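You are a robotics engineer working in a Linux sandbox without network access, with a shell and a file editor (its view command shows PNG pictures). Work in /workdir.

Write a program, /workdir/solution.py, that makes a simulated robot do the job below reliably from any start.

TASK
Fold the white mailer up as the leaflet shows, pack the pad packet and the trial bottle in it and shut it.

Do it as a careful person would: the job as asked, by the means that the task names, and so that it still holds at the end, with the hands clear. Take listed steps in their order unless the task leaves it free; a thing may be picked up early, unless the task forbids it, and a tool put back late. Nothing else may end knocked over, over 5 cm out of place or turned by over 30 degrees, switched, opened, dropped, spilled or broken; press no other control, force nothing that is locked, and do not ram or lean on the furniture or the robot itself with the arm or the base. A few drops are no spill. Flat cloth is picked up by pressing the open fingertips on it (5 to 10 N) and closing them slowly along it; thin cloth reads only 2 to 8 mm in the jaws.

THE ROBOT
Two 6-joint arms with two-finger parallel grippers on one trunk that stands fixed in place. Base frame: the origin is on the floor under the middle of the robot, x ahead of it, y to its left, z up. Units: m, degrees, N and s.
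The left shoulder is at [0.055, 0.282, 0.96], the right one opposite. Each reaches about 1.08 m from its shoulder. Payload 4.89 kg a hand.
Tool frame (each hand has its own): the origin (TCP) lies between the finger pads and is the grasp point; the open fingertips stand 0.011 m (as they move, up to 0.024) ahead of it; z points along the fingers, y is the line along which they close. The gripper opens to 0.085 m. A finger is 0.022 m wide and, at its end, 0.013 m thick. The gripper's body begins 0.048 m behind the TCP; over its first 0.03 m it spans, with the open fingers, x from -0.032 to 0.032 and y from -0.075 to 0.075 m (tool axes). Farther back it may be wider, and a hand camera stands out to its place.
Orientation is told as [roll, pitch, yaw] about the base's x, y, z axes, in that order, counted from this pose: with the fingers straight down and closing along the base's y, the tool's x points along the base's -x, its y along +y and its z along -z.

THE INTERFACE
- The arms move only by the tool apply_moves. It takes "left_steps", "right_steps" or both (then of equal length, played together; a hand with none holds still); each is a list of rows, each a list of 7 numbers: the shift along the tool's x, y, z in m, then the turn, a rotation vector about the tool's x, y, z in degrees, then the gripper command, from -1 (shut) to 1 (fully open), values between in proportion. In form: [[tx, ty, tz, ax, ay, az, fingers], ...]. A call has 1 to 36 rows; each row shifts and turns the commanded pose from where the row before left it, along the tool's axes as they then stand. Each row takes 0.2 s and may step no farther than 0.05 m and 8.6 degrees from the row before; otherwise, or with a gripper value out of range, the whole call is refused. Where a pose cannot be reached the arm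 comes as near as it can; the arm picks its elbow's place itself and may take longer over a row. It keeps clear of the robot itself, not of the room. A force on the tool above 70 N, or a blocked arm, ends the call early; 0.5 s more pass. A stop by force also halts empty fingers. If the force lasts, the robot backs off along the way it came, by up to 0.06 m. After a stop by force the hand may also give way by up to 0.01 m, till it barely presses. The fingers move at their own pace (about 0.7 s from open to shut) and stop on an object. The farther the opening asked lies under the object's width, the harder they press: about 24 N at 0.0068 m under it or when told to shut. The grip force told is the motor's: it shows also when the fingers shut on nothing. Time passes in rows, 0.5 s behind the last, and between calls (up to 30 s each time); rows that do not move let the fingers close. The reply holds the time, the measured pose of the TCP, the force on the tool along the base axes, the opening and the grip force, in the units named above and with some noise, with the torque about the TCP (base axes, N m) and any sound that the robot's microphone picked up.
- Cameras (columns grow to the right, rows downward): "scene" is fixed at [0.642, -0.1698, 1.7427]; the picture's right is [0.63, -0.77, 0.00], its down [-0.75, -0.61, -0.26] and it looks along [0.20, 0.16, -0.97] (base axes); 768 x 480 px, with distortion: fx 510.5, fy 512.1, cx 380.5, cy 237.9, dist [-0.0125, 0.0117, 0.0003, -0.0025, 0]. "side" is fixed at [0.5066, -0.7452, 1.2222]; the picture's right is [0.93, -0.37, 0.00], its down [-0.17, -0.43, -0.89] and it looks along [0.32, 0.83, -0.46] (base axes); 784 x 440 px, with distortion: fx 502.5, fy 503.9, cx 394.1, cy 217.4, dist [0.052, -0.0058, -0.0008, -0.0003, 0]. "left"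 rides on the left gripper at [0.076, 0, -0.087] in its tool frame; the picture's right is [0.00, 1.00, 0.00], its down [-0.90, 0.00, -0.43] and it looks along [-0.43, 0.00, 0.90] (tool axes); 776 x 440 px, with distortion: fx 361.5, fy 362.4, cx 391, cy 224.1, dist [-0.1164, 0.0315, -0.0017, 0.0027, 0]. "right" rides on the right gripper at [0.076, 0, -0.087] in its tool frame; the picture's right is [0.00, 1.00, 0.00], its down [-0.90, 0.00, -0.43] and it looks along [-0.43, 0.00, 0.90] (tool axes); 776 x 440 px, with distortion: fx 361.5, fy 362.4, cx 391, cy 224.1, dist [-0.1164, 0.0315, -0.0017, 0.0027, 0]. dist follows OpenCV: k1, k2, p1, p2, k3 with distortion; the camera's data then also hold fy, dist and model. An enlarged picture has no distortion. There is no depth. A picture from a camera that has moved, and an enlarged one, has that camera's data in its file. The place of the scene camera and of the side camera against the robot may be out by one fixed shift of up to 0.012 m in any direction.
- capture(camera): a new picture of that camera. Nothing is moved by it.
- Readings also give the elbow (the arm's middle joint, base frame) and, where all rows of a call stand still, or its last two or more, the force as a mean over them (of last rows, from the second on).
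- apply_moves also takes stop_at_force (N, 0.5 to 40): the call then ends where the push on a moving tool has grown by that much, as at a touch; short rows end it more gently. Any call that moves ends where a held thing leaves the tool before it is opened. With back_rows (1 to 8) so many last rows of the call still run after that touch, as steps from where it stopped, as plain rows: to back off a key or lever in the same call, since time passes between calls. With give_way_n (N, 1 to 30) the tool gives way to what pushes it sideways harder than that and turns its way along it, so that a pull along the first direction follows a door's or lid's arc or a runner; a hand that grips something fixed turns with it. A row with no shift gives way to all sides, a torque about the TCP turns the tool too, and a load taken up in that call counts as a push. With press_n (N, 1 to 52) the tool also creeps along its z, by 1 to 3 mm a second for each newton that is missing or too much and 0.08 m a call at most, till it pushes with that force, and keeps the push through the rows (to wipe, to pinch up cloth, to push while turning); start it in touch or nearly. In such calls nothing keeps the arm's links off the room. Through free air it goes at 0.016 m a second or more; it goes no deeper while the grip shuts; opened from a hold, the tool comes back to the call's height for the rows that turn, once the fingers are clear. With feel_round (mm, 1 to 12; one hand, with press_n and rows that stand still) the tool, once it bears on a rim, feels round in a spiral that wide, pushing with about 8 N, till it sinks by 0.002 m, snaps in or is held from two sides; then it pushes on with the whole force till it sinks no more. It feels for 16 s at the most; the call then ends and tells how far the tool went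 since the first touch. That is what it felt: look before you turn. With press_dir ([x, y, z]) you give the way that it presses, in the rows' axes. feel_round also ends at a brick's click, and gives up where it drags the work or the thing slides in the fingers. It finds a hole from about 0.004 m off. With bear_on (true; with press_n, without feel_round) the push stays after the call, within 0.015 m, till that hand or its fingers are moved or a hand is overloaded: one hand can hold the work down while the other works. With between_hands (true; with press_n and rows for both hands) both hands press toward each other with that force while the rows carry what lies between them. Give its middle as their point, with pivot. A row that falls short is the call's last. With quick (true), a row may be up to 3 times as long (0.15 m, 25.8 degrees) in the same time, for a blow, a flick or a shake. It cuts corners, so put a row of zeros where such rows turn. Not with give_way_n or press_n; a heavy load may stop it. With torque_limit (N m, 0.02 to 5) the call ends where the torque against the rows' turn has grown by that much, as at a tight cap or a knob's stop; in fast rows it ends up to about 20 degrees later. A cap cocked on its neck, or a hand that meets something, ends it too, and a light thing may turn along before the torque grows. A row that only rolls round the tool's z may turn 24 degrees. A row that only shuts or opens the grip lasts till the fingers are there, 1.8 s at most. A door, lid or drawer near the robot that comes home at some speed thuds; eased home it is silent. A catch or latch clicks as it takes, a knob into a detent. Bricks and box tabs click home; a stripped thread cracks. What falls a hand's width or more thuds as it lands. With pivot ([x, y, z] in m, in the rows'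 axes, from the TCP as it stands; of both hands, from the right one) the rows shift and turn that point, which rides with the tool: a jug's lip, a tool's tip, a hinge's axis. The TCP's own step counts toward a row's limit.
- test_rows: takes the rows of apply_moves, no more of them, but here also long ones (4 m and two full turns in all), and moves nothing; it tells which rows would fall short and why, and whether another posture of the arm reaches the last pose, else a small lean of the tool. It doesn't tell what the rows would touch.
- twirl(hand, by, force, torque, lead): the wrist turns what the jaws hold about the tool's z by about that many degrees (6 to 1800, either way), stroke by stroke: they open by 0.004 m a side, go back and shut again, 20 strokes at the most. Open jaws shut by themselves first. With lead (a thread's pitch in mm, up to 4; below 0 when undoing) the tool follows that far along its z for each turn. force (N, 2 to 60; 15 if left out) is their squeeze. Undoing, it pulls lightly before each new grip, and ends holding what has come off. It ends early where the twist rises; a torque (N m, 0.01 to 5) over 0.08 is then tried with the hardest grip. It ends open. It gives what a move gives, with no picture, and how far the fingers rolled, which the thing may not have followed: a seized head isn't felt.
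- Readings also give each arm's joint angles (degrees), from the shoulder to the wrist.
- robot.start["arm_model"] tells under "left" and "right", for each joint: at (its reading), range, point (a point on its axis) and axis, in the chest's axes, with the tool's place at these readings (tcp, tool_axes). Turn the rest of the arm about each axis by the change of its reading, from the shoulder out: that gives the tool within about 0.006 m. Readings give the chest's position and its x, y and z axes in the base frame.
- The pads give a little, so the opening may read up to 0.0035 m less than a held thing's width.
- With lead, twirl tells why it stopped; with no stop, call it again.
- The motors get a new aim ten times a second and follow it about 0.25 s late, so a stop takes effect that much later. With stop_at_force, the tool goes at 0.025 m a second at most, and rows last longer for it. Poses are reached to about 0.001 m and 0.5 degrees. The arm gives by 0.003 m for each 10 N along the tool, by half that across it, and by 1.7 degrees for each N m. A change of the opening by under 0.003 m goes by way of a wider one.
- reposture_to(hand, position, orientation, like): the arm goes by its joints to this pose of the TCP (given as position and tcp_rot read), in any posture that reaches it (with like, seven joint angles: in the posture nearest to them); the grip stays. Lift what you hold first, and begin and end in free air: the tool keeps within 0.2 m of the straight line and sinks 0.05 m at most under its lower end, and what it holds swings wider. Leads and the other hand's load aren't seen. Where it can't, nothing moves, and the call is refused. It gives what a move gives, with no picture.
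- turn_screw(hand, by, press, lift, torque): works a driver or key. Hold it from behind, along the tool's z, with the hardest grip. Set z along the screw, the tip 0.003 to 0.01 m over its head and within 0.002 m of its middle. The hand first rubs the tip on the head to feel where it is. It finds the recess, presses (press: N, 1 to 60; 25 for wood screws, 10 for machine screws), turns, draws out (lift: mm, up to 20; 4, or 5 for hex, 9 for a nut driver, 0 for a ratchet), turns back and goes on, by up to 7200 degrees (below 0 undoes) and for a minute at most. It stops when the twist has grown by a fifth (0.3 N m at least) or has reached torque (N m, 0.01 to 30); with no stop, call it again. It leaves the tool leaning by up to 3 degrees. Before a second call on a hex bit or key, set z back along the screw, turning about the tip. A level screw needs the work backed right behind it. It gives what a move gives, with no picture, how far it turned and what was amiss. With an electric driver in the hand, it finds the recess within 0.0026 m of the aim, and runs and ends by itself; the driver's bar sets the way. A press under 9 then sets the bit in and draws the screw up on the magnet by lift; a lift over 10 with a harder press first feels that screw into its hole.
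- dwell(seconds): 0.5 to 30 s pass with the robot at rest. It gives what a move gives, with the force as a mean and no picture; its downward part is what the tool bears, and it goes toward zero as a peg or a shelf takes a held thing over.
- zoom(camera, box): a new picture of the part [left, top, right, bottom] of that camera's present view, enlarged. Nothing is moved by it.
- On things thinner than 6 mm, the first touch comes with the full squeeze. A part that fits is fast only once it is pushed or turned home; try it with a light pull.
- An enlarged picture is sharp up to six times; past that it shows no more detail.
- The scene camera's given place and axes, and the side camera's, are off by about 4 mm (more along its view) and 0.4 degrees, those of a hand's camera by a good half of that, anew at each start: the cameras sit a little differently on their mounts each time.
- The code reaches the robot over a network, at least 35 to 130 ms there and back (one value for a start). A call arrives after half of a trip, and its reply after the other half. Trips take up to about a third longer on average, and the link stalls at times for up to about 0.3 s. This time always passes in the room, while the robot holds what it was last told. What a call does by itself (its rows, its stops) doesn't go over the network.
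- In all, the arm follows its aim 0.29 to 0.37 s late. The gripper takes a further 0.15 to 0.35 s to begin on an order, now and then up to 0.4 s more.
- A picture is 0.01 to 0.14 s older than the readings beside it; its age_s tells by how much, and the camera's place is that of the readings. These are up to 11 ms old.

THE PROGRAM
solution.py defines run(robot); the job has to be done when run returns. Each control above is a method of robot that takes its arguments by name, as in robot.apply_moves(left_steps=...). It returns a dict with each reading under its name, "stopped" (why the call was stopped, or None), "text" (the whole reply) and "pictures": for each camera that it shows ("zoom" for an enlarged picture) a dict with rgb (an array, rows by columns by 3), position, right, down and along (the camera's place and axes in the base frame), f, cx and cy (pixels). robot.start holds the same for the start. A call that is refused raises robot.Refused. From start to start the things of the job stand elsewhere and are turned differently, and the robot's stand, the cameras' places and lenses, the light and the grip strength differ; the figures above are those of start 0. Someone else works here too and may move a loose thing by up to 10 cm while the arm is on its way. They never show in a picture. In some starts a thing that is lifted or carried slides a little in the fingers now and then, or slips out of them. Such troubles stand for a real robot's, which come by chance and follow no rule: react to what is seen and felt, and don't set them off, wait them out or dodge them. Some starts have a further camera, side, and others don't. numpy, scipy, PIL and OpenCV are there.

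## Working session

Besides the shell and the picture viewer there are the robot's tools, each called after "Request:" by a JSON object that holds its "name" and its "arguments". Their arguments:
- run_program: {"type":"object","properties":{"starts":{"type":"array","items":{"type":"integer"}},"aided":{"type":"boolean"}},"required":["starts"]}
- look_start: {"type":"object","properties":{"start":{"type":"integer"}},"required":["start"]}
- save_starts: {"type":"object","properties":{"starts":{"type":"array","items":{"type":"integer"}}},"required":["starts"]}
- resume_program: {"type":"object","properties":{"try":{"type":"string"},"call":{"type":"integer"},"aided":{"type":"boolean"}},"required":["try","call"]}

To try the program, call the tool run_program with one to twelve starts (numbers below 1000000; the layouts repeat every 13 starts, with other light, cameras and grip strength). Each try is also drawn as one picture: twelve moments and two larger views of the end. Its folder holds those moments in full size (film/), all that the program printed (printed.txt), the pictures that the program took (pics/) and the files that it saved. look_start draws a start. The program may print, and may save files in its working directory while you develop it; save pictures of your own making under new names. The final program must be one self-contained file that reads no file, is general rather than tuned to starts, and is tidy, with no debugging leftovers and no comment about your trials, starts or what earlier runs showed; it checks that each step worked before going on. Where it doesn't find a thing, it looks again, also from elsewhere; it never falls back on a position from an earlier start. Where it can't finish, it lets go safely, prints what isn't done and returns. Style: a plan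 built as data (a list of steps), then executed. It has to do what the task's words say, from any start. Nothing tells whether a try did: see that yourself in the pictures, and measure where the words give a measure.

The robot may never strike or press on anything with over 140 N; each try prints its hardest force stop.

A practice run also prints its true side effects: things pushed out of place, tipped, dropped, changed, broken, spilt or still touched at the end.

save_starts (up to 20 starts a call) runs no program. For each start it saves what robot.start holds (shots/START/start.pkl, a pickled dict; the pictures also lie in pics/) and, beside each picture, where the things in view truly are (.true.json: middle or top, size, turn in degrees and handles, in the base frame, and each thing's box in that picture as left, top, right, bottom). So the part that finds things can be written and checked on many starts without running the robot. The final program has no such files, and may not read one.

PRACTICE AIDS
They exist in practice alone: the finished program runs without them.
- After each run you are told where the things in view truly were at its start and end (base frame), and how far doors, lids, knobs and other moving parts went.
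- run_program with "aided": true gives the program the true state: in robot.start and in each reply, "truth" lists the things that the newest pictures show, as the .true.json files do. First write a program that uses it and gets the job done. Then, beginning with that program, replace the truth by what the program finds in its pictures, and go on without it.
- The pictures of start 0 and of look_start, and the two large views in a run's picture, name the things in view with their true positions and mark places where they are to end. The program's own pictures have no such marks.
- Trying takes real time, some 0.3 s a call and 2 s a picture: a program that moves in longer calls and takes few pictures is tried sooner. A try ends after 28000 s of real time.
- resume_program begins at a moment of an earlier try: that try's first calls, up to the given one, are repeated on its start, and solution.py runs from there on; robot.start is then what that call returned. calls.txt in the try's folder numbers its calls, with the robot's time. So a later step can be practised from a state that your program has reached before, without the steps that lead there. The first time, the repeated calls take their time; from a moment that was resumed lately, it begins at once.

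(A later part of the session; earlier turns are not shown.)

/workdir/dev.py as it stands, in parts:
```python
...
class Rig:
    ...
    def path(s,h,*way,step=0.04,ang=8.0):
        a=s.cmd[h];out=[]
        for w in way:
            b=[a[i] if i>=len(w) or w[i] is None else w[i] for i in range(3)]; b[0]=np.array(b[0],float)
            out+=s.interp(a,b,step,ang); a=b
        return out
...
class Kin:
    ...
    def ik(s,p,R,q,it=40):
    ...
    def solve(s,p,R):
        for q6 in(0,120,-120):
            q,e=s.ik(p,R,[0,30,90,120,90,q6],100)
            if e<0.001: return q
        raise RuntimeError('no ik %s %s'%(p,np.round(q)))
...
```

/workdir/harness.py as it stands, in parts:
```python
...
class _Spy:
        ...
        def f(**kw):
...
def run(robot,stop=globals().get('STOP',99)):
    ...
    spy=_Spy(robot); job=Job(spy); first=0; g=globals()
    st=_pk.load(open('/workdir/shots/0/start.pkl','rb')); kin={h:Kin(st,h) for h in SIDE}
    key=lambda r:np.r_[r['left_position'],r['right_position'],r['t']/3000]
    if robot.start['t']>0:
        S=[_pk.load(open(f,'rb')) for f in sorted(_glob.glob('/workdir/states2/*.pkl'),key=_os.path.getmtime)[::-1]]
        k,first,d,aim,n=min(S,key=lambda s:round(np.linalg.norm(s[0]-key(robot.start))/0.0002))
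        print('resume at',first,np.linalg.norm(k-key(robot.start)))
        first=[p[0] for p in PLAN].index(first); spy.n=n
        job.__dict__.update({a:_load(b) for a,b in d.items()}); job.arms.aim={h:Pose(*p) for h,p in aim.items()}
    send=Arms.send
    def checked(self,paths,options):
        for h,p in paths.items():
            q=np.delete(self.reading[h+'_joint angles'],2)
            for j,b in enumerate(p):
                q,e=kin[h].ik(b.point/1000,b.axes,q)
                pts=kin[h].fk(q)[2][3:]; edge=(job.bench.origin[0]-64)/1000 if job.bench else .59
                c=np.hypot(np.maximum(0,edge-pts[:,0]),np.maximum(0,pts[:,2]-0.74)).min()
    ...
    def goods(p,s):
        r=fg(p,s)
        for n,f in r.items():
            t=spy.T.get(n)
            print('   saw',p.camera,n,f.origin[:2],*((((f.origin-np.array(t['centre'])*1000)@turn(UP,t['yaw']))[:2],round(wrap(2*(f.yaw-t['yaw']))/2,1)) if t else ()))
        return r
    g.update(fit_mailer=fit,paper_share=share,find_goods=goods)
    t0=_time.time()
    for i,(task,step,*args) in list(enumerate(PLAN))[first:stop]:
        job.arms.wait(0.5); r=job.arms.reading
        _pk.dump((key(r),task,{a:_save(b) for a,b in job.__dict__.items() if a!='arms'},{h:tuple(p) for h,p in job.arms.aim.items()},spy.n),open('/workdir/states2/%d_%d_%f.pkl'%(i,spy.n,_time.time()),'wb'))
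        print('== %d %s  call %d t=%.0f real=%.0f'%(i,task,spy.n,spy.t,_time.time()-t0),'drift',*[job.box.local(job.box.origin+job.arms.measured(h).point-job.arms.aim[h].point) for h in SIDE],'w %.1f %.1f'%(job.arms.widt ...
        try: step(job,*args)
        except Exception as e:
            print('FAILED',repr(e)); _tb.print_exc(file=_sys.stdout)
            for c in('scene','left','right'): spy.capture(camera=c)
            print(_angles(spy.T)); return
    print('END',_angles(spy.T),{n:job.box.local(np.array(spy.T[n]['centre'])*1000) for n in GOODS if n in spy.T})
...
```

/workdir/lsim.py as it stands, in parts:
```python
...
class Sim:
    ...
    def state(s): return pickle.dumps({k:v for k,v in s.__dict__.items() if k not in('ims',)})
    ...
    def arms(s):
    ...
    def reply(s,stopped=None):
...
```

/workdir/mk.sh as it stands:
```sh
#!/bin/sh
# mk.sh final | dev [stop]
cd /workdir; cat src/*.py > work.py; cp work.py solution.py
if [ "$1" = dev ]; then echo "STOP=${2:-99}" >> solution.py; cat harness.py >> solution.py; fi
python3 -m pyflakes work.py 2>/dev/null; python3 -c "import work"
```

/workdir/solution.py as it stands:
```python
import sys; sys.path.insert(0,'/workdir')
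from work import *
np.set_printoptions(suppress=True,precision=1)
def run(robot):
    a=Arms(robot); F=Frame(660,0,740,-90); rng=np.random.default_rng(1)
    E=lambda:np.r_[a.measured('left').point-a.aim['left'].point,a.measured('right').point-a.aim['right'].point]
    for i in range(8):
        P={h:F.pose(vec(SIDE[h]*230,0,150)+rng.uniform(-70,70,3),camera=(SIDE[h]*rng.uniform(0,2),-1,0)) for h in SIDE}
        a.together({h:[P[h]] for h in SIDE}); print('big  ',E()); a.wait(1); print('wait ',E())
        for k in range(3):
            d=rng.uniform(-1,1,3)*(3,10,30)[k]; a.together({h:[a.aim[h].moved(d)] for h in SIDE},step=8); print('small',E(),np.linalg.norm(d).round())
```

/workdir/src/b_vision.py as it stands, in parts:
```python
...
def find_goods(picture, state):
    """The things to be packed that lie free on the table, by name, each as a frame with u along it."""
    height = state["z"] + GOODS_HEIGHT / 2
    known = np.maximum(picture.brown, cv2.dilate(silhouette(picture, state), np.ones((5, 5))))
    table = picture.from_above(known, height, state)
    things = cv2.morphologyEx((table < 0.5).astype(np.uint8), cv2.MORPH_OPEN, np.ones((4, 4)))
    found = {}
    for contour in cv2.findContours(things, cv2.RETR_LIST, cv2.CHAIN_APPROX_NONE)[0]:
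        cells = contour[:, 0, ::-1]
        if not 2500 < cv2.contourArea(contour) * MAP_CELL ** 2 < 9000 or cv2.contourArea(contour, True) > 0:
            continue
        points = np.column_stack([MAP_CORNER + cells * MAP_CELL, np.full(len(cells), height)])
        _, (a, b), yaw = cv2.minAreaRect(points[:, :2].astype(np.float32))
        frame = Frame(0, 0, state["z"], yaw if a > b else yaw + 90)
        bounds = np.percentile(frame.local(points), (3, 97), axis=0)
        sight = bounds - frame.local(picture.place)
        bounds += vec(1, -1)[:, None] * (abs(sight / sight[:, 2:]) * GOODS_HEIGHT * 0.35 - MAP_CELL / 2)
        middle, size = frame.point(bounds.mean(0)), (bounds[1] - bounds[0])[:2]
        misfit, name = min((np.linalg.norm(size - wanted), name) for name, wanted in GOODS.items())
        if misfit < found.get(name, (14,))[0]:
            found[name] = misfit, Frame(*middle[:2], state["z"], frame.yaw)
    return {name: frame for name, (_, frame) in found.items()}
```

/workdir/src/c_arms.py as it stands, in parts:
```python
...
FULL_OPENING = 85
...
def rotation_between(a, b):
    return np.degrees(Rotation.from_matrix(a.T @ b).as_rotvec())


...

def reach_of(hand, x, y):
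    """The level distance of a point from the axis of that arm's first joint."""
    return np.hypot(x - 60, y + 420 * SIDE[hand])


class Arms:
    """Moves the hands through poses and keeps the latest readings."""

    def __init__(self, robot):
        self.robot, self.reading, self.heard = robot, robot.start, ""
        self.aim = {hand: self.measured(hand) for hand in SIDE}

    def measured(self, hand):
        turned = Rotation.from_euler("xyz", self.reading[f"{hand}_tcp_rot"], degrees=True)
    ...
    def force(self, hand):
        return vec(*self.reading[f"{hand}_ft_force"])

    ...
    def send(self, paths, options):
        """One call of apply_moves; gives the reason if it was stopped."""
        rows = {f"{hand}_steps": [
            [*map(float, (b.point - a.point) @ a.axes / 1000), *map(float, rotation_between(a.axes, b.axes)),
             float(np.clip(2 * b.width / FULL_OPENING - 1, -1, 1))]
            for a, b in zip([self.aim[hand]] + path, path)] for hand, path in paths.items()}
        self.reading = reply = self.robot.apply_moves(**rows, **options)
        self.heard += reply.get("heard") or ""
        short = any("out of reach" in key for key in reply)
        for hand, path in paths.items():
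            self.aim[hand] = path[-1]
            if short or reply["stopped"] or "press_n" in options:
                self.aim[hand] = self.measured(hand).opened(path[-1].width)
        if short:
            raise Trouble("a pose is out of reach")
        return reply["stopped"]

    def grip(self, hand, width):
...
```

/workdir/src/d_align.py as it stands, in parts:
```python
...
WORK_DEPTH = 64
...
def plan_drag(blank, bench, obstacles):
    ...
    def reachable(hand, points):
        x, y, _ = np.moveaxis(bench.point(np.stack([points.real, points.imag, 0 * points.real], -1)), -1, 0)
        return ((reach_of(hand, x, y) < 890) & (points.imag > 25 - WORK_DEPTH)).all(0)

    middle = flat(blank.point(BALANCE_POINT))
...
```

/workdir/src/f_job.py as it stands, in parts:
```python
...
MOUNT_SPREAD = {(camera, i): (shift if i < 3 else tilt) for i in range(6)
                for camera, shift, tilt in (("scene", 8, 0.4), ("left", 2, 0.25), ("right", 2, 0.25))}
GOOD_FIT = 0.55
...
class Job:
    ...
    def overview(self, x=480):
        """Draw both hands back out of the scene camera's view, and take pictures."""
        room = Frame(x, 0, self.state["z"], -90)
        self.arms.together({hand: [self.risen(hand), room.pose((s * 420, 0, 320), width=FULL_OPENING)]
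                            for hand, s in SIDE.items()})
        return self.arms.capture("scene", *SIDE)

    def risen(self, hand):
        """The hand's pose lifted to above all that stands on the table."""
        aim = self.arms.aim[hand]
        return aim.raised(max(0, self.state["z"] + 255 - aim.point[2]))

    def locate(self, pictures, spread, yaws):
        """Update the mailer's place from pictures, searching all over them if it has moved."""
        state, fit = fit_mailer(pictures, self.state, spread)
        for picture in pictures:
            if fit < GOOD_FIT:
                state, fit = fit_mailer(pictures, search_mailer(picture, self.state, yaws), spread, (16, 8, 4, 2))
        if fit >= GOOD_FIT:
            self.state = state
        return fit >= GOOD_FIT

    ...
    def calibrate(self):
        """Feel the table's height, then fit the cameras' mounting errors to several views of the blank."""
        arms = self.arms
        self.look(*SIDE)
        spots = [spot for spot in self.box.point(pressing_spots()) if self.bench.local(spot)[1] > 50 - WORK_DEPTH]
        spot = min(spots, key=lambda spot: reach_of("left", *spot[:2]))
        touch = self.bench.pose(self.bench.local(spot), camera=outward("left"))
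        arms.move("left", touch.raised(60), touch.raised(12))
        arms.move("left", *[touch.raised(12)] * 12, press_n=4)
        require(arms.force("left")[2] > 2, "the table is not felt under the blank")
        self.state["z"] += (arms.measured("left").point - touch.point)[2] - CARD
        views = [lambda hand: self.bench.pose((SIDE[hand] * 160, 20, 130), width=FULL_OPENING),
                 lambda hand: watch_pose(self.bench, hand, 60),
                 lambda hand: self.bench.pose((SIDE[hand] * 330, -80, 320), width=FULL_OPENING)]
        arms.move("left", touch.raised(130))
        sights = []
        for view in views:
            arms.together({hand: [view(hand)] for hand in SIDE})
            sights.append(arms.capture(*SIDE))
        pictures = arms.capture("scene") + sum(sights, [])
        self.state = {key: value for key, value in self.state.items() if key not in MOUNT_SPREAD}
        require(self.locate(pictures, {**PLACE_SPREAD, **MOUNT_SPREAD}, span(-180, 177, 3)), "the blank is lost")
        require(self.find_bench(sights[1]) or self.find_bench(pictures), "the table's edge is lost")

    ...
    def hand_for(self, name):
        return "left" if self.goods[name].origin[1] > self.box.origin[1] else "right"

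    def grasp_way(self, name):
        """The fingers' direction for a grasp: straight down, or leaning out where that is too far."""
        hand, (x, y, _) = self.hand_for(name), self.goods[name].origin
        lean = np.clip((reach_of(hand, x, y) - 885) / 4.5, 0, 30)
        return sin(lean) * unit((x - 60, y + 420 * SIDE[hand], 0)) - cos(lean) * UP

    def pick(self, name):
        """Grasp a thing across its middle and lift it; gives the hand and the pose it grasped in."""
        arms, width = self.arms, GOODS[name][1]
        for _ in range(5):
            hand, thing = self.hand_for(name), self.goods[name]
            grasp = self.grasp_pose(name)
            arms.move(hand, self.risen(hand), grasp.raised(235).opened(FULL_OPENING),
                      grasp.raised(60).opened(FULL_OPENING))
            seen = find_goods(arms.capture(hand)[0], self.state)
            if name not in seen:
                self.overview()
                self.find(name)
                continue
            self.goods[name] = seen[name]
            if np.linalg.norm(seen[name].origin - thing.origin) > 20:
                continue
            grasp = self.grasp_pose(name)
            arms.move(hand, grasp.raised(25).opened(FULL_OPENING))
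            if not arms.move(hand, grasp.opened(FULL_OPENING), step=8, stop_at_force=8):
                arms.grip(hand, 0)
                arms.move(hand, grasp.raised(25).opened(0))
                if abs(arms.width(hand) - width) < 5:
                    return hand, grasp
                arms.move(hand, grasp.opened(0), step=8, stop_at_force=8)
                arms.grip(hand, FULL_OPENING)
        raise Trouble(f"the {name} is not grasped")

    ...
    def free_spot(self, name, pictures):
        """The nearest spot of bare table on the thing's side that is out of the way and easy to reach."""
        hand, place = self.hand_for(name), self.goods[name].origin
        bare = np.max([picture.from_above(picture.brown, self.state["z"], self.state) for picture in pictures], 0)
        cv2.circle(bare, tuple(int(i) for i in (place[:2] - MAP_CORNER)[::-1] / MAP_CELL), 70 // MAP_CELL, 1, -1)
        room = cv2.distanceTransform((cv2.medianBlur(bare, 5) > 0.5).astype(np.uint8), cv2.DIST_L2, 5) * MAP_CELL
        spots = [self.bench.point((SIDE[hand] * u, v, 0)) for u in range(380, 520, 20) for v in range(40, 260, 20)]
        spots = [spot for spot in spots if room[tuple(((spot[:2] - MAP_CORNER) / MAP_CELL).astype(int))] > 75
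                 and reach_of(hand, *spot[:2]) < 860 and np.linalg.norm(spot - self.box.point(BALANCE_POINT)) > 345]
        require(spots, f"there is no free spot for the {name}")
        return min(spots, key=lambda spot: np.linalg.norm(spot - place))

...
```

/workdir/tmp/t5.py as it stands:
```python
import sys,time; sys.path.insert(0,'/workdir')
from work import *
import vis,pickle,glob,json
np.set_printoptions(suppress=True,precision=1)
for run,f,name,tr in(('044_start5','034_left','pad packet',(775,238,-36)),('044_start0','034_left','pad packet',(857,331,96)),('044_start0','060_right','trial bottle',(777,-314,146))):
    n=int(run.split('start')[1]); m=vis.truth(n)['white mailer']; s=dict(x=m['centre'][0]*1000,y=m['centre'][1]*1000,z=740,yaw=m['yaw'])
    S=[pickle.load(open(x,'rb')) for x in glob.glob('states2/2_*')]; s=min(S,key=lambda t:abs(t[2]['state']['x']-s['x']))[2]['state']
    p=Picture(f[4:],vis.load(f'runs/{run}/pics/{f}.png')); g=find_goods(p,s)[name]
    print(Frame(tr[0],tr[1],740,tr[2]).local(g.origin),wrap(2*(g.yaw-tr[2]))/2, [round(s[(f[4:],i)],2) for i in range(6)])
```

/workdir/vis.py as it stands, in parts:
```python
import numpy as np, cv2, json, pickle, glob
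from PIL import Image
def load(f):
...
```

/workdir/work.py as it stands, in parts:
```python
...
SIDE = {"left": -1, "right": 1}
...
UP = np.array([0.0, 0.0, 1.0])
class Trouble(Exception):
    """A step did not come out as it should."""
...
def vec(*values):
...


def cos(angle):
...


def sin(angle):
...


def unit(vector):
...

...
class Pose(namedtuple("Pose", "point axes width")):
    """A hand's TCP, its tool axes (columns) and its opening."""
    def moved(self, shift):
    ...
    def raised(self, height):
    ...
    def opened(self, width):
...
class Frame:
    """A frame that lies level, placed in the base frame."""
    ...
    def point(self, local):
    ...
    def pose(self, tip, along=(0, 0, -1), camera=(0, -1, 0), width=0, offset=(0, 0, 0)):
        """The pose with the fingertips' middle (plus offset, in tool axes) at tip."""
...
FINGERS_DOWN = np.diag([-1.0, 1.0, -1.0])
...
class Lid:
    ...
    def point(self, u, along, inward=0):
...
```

```bash
cd /workdir && sed -i 's/cv2.MORPH_OPEN, np.ones((4, 4))/cv2.MORPH_OPEN, np.ones((3, 3))/' src/b_vision.py && ./mk.sh final && python3 tmp/t5.py && python3 - <<'E'
import sys; sys.path.insert(0,'/workdir')
from work import *
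from dev import Kin
import pickle
st=pickle.load(open('shots/0/start.pkl','rb')); k=Kin(st,'left')
for lean in(0,10,20,30):
  out=[]
  for z in(0,60,120,180,255,320):
    q=k.solve(np.array([.7,.42,.9]),FINGERS_DOWN)
    for r in range(780,1100,5):
        p=Frame(60+r,420,740,-90).pose((0,0,z),(0,sin(lean),-cos(lean)))
        q,e=k.ik(p.point/1000,p.axes,q,100)
        if e>0.0005: break
    out.append(r-5)
  print(lean,out)
for i in (0,1,5,10,19): 
    s=pickle.load(open(f'shots/{i}/start.pkl','rb')); print(s['chest position'],np.round(s['arm_model']['left']['point'][0],3),np.round(s['arm_model']['right']['point'][0],3))
E
```

```text
[ 0.5 -0.2  0.2] 0.4623222351074219 [np.float64(-2.12), np.float64(-3.15), np.float64(-2.3), np.float64(-0.34), np.float64(-0.15), np.float64(-0.12)]
[ 0.2 -1.2  0.2] -0.28940677642822266 [np.float64(4.18), np.float64(-0.06), np.float64(1.24), np.float64(0.01), np.float64(0.1), np.float64(-0.02)]
[-1.1  0.2  0.2] 0.3099365234375 [np.float64(1.25), np.float64(-0.03), np.float64(5.15), np.float64(-0.23), np.float64(-0.04), np.float64(-0.04)]
0 [925, 915, 905, 895, 865, 840]
10 [970, 965, 955, 945, 920, 895]
20 [1010, 1010, 1000, 990, 970, 945]
30 [1045, 1045, 1040, 1030, 1015, 995]
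[-0.0001, -0.0001, 0.96] [0.06 0.42 0.  ] [ 0.06 -0.42  0.  ]
[0.0002, -0.0, 0.9599] [0.06 0.42 0.  ] [ 0.06 -0.42  0.  ]
[0.0001, 0.0001, 0.9601] [0.06 0.42 0.  ] [ 0.06 -0.42  0.  ]
[-0.0, -0.0001, 0.9601] [0.06 0.42 0.  ] [ 0.06 -0.42  0.  ]
[0.0001, -0.0001, 0.96] [0.06 0.42 0.  ] [ 0.06 -0.42  0.  ]
```

```bash
cd /workdir && python3 - <<'E'
s=open('src/c_arms.py').read()
s=s.replace('''        self.aim = {hand: self.measured(hand) for hand in SIDE}
''','''        self.aim = {hand: self.measured(hand) for hand in SIDE}
        self.aim_weight = dict.fromkeys(SIDE, 50)
''')
s=s.replace('''            self.aim[hand] = path[-1]
            if short or reply["stopped"] or "press_n" in options:
                self.aim[hand] = self.measured(hand).opened(path[-1].width)
        if short:
            raise Trouble("a pose is out of reach")
        return reply["stopped"]
''','''            self.track(hand, path[-1], short or reply["stopped"] or "press_n" in options)
        if short:
            raise Trouble("a pose is out of reach")
        return reply["stopped"]

    def track(self, hand, aim, interrupted):
        """Keep up with the commanded pose. After an interruption it is averaged anew from readings."""
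        if interrupted:
            self.aim_weight[hand] = 0
        if interrupted or np.linalg.norm(self.force(hand)) < 2.5:
            self.aim_weight[hand] += 1
            measured, gain = self.measured(hand), 1 / self.aim_weight[hand]
            nudge = Rotation.from_rotvec(np.radians(rotation_between(aim.axes, measured.axes)) * gain)
            aim = Pose(aim.point + (measured.point - aim.point) * gain, aim.axes @ nudge.as_matrix(), aim.width)
        self.aim[hand] = aim
''')
open('src/c_arms.py','w').write(s)
s=open('src/f_job.py').read()
s=s.replace('("left", 2, 0.25), ("right", 2, 0.25)','("left", 3, 0.25), ("right", 3, 0.25)')
a=s.index("    def risen("); b=s.index("    def locate(")
s=s[:a]+'''    def aloft(self, hand, pose=None):
        """A pose (else the hand's own) lifted above all that stands on the table, and kept in reach."""
        pose = pose or self.arms.aim[hand]
        out = from_shoulder(hand, pose.point)
        pose = pose.moved(-unit(out) * max(0, np.linalg.norm(out) - 835))
        return pose.raised(max(0, self.state["z"] + 255 - pose.point[2]))

'''+s[b:]
s=s.replace("self.risen(hand), grasp.raised(235).opened(FULL_OPENING),","self.aloft(hand), self.aloft(hand, grasp).opened(FULL_OPENING),").replace("self.risen(","self.aloft(")
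s=s.replace('''        hand, (x, y, _) = self.hand_for(name), self.goods[name].origin
        lean = np.clip((reach_of(hand, x, y) - 885) / 4.5, 0, 30)
        return sin(lean) * unit((x - 60, y + 420 * SIDE[hand], 0)) - cos(lean) * UP
''','''        out = from_shoulder(self.hand_for(name), self.goods[name].origin)
        lean = np.clip((np.linalg.norm(out) - 880) / 4.5, 0, 30)
        return sin(lean) * unit(out) - cos(lean) * UP
''')
s=s.replace('reach_of("left", *spot[:2])','reach_of("left", spot)').replace("reach_of(hand, *spot[:2])","reach_of(hand, spot)")
open('src/f_job.py','w').write(s)
s=open('src/c_arms.py').read()
a=s.index("def reach_of"); b=s.index("class Arms")
s=s[:a]+'''def from_shoulder(hand, points):
    """The level way to points from the axis of that arm's first joint."""
    return (points - vec(60, -420 * SIDE[hand], 0)) * (1, 1, 0)


def reach_of(hand, points):
    return np.linalg.norm(from_shoulder(hand, points), axis=-1)


'''+s[b:]
open('src/c_arms.py','w').write(s)
s=open('src/d_align.py').read()
s=s.replace('''        x, y, _ = np.moveaxis(bench.point(np.stack([points.real, points.imag, 0 * points.real], -1)), -1, 0)
        return ((reach_of(hand, x, y) < 890) & (points.imag > 25 - WORK_DEPTH)).all(0)
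''','''        reach = reach_of(hand, bench.point(np.stack([points.real, points.imag, 0 * points.real], -1)))
        return ((reach < 890) & (points.imag > 25 - WORK_DEPTH)).all(0)
''')
open('src/d_align.py','w').write(s)
s=open('harness.py').read()
s=s.replace("job.arms.aim={h:Pose(*p) for h,p in aim.items()}","job.arms.aim={h:Pose(*p) for h,p in aim.items()}; job.arms.aim_weight=dict.fromkeys(SIDE,5)")
s=s.replace("print('FAILED',repr(e)); _tb.print_exc(file=_sys.stdout)","print('FAILED',repr(e),[(f.name,f.line[:70]) for f in _tb.extract_tb(e.__traceback__)[1:4]])")
open('harness.py','w').write(s)
E
./mk.sh dev
```

```text
(no output)
```

Request:
{"name": "run_program", "arguments": {"starts": [0,10], "aided": true}}

```text
start 0: the program ran to its end; ended at 224 s after 140 calls; force stops 0; side effects: mailer front is still touched; picture: runs/046_start0/film.png
truly, at the start (base frame, m): white mailer middle [0.729, -0.036, 0.741], turned -55.0 degrees; pad packet middle [0.857, 0.331, 0.749], turned 96.0 degrees; white mailer inside top [0.732, -0.034, 0.742], turned -55.0 degrees; trial bottle middle [0.777, -0.314, 0.75], turned 146.0 degrees; white mailer left inner wall middle [0.623, 0.117, 0.741], turned to -0.0 degrees (shut 90.0, open 0.0); white mailer left wall top middle [0.642, 0.089, 0.741], turned to -0.0 degrees (shut 90.0, open 0.0); white mailer right front ear middle [0.721, -0.172, 0.741], turned to -0.0 degrees (shut 90.0, open 0.0); white mailer left outer wall middle [0.662, 0.061, 0.741], turned to -0.0 degrees (shut 90.0, open 0.0); white mailer left back ear middle [0.737, 0.1, 0.741], turned to 0.0 degrees (shut 90.0, open 0.0); white mailer front wall middle [0.659, -0.085, 0.741], turned to 0.0 degrees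 (shut 90.0, open 0.0); white mailer left lid wing middle [0.811, 0.145, 0.741], turned to 0.0 degrees (shut 90.0, open 0.0); white mailer left front ear middle [0.599, 0.004, 0.741], turned to -0.0 degrees (shut 90.0, open 0.0); white mailer right outer wall middle [0.796, -0.133, 0.741], turned to -0.0 degrees (shut 90.0, open 0.0); white mailer right wall top middle [0.816, -0.161, 0.741], turned to 0.0 degrees (shut 90.0, open 0.0); white mailer right inner wall middle [0.835, -0.189, 0.741], turned to 0.0 degrees (shut 90.0, open 0.0); white mailer back wall middle [0.799, 0.013, 0.741], turned to -0.0 degrees (shut 90.0, open 0.0)
truly, at the end (base frame, m): white mailer middle [0.609, 0.002, 0.742], turned -89.0 degrees; pad packet middle [0.854, 0.38, 0.749], turned 180.0 degrees; white mailer inside top [0.613, 0.002, 0.743], turned -89.0 degrees; trial bottle middle [0.775, -0.379, 0.75], turned 179.0 degrees; white mailer right front ear middle [0.556, -0.105, 0.77], turned to 0.6 degrees (shut 90.0, open 0.0); white mailer front wall middle [0.555, 0.002, 0.771], turned to 91.9 degrees (shut 90.0, open 0.0); white mailer right outer wall middle [0.61, -0.116, 0.742], turned to 0.4 degrees (shut 90.0, open 0.0); white mailer left wall top middle [0.606, 0.129, 0.794], turned to 37.1 degrees (shut 90.0, open 0.0); white mailer left lid wing middle [0.673, 0.104, 0.86], turned to 1.1 degrees (shut 90.0, open 0.0); white mailer right wall top middle [0.61, -0.15, 0.742], turned to 0.5 degrees (shut 90.0, open 0.0); white mailer left inner wall middle [0.605, 0.101, 0.81], turned to 65.5 degrees (shut 90.0, open 0.0); white mailer right back ear middle [0.666, -0.104, 0.774], turned to 0.2 degrees (shut 90.0, open 0.0); white mailer back wall middle [0.666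, 0.003, 0.776], turned to 81.4 degrees (shut 90.0, open 0.0); white mailer right lid wing middle [0.675, -0.099, 0.86], turned to 0.3 degrees (shut 90.0, open 0.0); white mailer right inner wall middle [0.61, -0.184, 0.743], turned to -0.1 degrees (shut 90.0, open 0.0); white mailer lid middle [0.674, 0.003, 0.859], turned to 0.8 degrees (shut 90.0, open 0.0)
truly, parts that move: white mailer left inner wall turns from 90 (shut) to 0 (open) degrees: -0 at the start, -0 to 113.1 on the way, 65.5 at the end; white mailer left wall top turns from 90 (shut) to 0 (open) degrees: -0 at the start, -0 to 68.7 on the way, 37.1 at the end; white mailer right front ear turns from 90 (shut) to 0 (open) degrees: -0 at the start, -0 to 0.7 on the way, 0.6 at the end; white mailer left outer wall turns from 90 (shut) to 0 (open) degrees: -0 at the start, -0 to 90.4 on the way, 50.7 at the end; white mailer left back ear turns from 90 (shut) to 0 (open) degrees: 0 at the start, 0 to 160.9 on the way, 83.5 at the end; white mailer front wall turns from 90 (shut) to 0 (open) degrees: 0 at the start, -67.1 to 92 on the way, 91.9 at the end; white mailer left lid wing turns from 90 (shut) to 0 (open) degrees: 0 at the start, 0 to 10 on the way, 1.1 at the end; white mailer left front ear turns from 90 (shut) to 0 (open) degrees: -0 at the start, -0 to 160.7 on the way, 88.6 at the end
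.0
   stop 38 stopped in row 4 (left hand): the force on the tool changed by as much as was asked; the commanded pose now li
   saw scene pad packet [854.7 377.8] [-0.7  2.2] 0.0
   saw scene trial bottle [ 777.4 -314.6] [-0.6  0.3] -0.5
== 3 put the trial bottle out of the way  call 46 t=59 real=69 drift [ 1.3 -1.6  0.5] [ 0.2 -0.   0.5] w 85.1 85.3
   saw scene pad packet [854.7 377.8] [-0.7  2.2] 0.0
   saw scene trial bottle [ 777.3 -314.5] [-0.5  0.3] -0.5
   saw right trial bottle [ 777.6 -314.7] [-0.9  0.3] 0.3
   stop 60 stopped in row 4 (right hand): the force on the tool changed by as much as was asked; the commanded pose now l
   saw scene pad packet [854.7 377.8] [-0.7  2.2] 0.0
   saw scene trial bottle [ 775.7 -379.8] [-0.7  0.8] 1.0
== 4 lay the blank ready and grasp its front wall  call 68 t=84 real=95 drift [ 0.7 -1.1  0.2] [ 3.2 -0.4  0.5] w 85.1 85.3
   fit #72 q=0.89 [729.2 -36.6 740.1 -55.4] {} err [ 0.7 -0.2 -0.4] tilt 0 | 
   fit #80 q=0.05 [729.2 -32.5 740.1 -56.3] {} err [54.9 38.1 27.7] tilt 0 | 
   fit #80 q=0.89 [667.8  -8.1 740.1 -83.9] {} err [0.2 0.8 0.1] tilt 0 | 
   fit #88 q=0.90 [657.4  -0.5 740.1 -89.5] {} err [ 0.5  0.4 -0.5] tilt 0 | 
== 5 raise the front and back walls  call 92 t=116 real=139 drift [ 0.7  0.8 -0.7] [ 0.8 -0.1  0.9] w 85.0 2.3
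   force 95 [2.  0.2 7.5] [ 1.8  1.  14.1]
   force 99 [0.4 0.  0.3] [-2.   1.5 14.2]
   fit #104 q=0.66 [659.1   1.  740.1 -89.7] {'back wall': 65} err [1.  1.1 0.3] tilt 0 | Bw=65 Fw=90
== 6 fold the left back ear in  call 105 t=148 real=191 drift [-0.1  1.2 -0.6] [0.  0.4 2.4] w 85.3 2.3
   fit #115 q=0.64 [659.    0.8 740.1 -89.5] {'back wall': 83} err [0.2 1.  0.5] tilt 0 | Bw=82 Fw=90 LBe=83
   share 0.00 {'left back ear': 10}
== 7 fold the left front ear in  call 116 t=172 real=228 drift [-0.3 -0.3 -0.1] [0.4 0.1 2.4] w 85.2 2.3
   fit #122 q=0.64 [659.    0.8 740.1 -89.6] {'back wall': 82} err [0.2 1.  0.4] tilt 0 | Bw=81 Fw=90 LBe=83 LFe=83
   share 0.00 {'left front ear': 10}
== 8 draw the box to the table's edge  call 123 t=188 real=255 drift [-0.1  0.4  0.2] [0.2 0.4 2.3] w 85.2 2.3
== 9 fold and lock the left side wall  call 125 t=191 real=259 drift [-0.   0.4  0.2] [-0.5 -0.4  0.4] w 85.2 2.3
   force 135 [-0.1  4.7 14.9] [-0.9 -3.7  5.6]
FAILED Trouble("the left side wall's tabs did not click home") [('fold_side', 'require(locked, f"the {hand} side wall\'s tabs did not click home")'), ('require', 'raise Trouble(complaint)')]
Bw=81 Fw=92 LBe=83 LFe=83 Liw=66 Lwt=37

start 10: the program ran to its end; ended at 235 s after 140 calls; force stops 0; side effects: mailer front is still touched; picture: runs/046_start10/film.png
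truly, at the start (base frame, m): white mailer middle [0.854, -0.095, 0.741], turned 80.0 degrees; pad packet middle [0.965, 0.397, 0.749], turned 86.0 degrees; white mailer inside top [0.85, -0.094, 0.742], turned 80.0 degrees; trial bottle middle [0.8, -0.43, 0.75], turned 179.0 degrees; white mailer left lid wing middle [0.669, -0.166, 0.741], turned to 0.0 degrees (shut 90.0, open 0.0); white mailer left back ear middle [0.753, -0.186, 0.741], turned to 0.0 degrees (shut 90.0, open 0.0); white mailer left inner wall middle [0.822, -0.278, 0.741], turned to 0.0 degrees (shut 90.0, open 0.0); white mailer left wall top middle [0.828, -0.245, 0.741], turned to 0.0 degrees (shut 90.0, open 0.0); white mailer tuck flap middle [0.607, -0.052, 0.741], turned to -0.0 degrees (shut 90.0, open 0.0); white mailer left outer wall middle [0.834, -0.211, 0.741], turned to -0.0 degrees (shut 90.0, open 0.0); white mailer lid middle [0.687, -0.066, 0.741], turned to -0.0 degrees (shut 90.0, open 0.0)
truly, at the end (base frame, m): white mailer middle [0.71, 0.002, 0.742], turned -89.0 degrees; pad packet middle [0.916, 0.401, 0.749], turned 0.0 degrees; white mailer inside top [0.714, 0.002, 0.743], turned -89.0 degrees; trial bottle middle [0.8, -0.43, 0.75], turned 179.0 degrees; white mailer right front ear middle [0.658, -0.106, 0.77], turned to 0.6 degrees (shut 90.0, open 0.0); white mailer front wall middle [0.657, 0.001, 0.771], turned to 92.0 degrees (shut 90.0, open 0.0); white mailer right outer wall middle [0.712, -0.116, 0.742], turned to 0.5 degrees (shut 90.0, open 0.0); white mailer left lid wing middle [0.774, 0.104, 0.861], turned to 1.0 degrees (shut 90.0, open 0.0); white mailer left wall top middle [0.707, 0.128, 0.794], turned to 37.2 degrees (shut 90.0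, open 0.0); white mailer right wall top middle [0.712, -0.151, 0.742], turned to 0.5 degrees (shut 90.0, open 0.0); white mailer right back ear middle [0.768, -0.105, 0.774], turned to 0.2 degrees (shut 90.0, open 0.0); white mailer left inner wall middle [0.706, 0.1, 0.81], turned to 65.1 degrees (shut 90.0, open 0.0); white mailer back wall middle [0.767, 0.002, 0.776], turned to 81.4 degrees (shut 90.0, open 0.0); white mailer right lid wing middle [0.777, -0.099, 0.861], turned to 0.4 degrees (shut 90.0, open 0.0); white mailer right inner wall middle [0.712, -0.185, 0.743], turned to -0.0 degrees (shut 90.0, open 0.0); white mailer lid middle [0.776, 0.002, 0.86], turned to 0.7 degrees (shut 90.0, open 0.0)
truly, parts that move: white mailer left lid wing turns from 90 (shut) to 0 (open) degrees: 0 at the start, 0 to 9.8 on the way, 1 at the end; white mailer left back ear turns from 90 (shut) to 0 (open) degrees: 0 at the start, 0 to 160.1 on the way, 86.2 at the end; white mailer left inner wall turns from 90 (shut) to 0 (open) degrees: 0 at the start, -0.1 to 114.3 on the way, 65.1 at the end; white mailer left wall top turns from 90 (shut) to 0 (open) degrees: 0 at the start, -0.1 to 66.3 on the way, 37.2 at the end; white mailer tuck flap turns from 90 (shut) to 0 (open) degrees: -0 at the start, -0 to 0.6 on the way, 0.6 at the end; white mailer left outer wall turns from 90 (shut) to 0 (open) degrees: -0 at the start, -0.1 to 90.4 on the way, 51 at the end; white mailer lid turns from 90 (shut) to 0 (open) degrees: -0 at the start, -1.1 to 8.8 on the way, 0.7 at the end; white mailer back wall turns from 90 (shut) to 0 (open) degrees: -0 at the start, -0.1 to 145.5 on the way, 81.4 at the end
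ne pad packet [914.8 399.9] [-1.2 -1.1] 0.0
   saw scene trial bottle [ 799.7 -430.9] [0.2 0.9] 1.0
== 3 put the trial bottle out of the way  call 46 t=64 real=71 drift [-2.1 -0.6  0.4] [-0.   0.8 -1.3] w 85.0 85.3
   saw scene pad packet [914.8 399.8] [-1.2 -1.2] 0.0
   saw scene trial bottle [ 799.7 -430.9] [0.2 0.9] 1.0
== 4 lay the blank ready and grasp its front wall  call 52 t=67 real=76 drift [-1.6 -0.8  0.3] [ 0.1  0.8 -1.3] w 85.0 85.3
   fit #56 q=0.84 [853.4 -94.8 739.9  80.3] {} err [0.1 0.6 0.3] tilt 0 | 
   force 59 [-4.3  0.8 10.4] [ 0.6 -4.9 14.7]
   fit #64 q=0.05 [853.5 -97.7 739.9  79.4] {} err [-25.6 -40.9  69.4] tilt 0 | 
   fit #64 q=0.55 [821.2 -65.5 739.9  10.9] {} err [ 3.  -1.1  0.9] tilt 0 | 
   force 67 [-3.6  2.2 10.7] [ 3.7 -3.5 13.4]
   fit #72 q=0.05 [816.9 -64.9 739.9   8.9] {} err [ 45.8 -36.4  45.9] tilt 0 | 
   fit #72 q=0.85 [765.9 -36.  739.9 -37.1] {} err [-0.1 -0.1 -0.1] tilt 0 | 
   force 75 [-5.2  2.2 10.7] [ 5.2 -0.7 13.1]
   fit #80 q=0.02 [763.4 -35.2 739.9 -38.2] {} err [ 22.2 -19.6  45.8] tilt 0 | 
   fit #80 q=0.90 [757.3  -6.3 739.9 -83.7] {} err [ 0.2 -0.7  0.3] tilt 0 | 
   fit #88 q=0.90 [756.3  -0.8 739.9 -89.5] {} err [-0.2 -0.7  0.5] tilt 0 | 
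== 5 raise the front and back walls  call 92 t=125 real=160 drift [ 0.5  0.7 -0.3] [ 0.7 -0.1  0.2] w 84.7 2.0
   force 96 [ 0.2 -0.2  0.4] [ 2.3 -0.7 14.1]
   force 99 [-0.8  1.  -0.8] [-1.5  1.4 15.5]
   fit #104 q=0.58 [756.    0.4 739.9 -89.2] {'back wall': 64} err [ 0.6 -0.  -0.2] tilt 0 | Bw=65 Fw=90
== 6 fold the left back ear in  call 105 t=156 real=208 drift [-0.1  0.5  1.4] [0.8 0.1 1.9] w 85.1 2.0
   fit #115 q=0.57 [756.1   0.3 739.9 -89.1] {'back wall': 83} err [-0.3  0.1 -0.1] tilt 0 | Bw=82 Fw=90 LBe=86
   share 0.00 {'left back ear': 10}
== 7 fold the left front ear in  call 116 t=183 real=250 drift [ 0.7  0.5 -0.3] [ 1.  -0.1  1.8] w 85.2 2.0
   fit #122 q=0.58 [756.3  -0.1 739.9 -89.3] {'back wall': 82} err [ 0.1  0.3 -0.3] tilt 0 | Bw=81 Fw=90 LBe=86 LFe=85
   share 0.00 {'left front ear': 10}
== 8 draw the box to the table's edge  call 123 t=199 real=276 drift [-0.3  0.9  0. ] [ 1.4 -0.1  1.8] w 85.4 2.0
== 9 fold and lock the left side wall  call 125 t=202 real=281 drift [-0.3  1.  -0.1] [-0.1 -0.3  0.2] w 85.4 2.0
FAILED Trouble("the left side wall's tabs did not click home") [('fold_side', 'require(locked, f"the {hand} side wall\'s tabs did not click home")'), ('require', 'raise Trouble(complaint)')]
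Bw=81 Fw=92 LBe=86 LFe=85 Liw=65 Lwt=37
```

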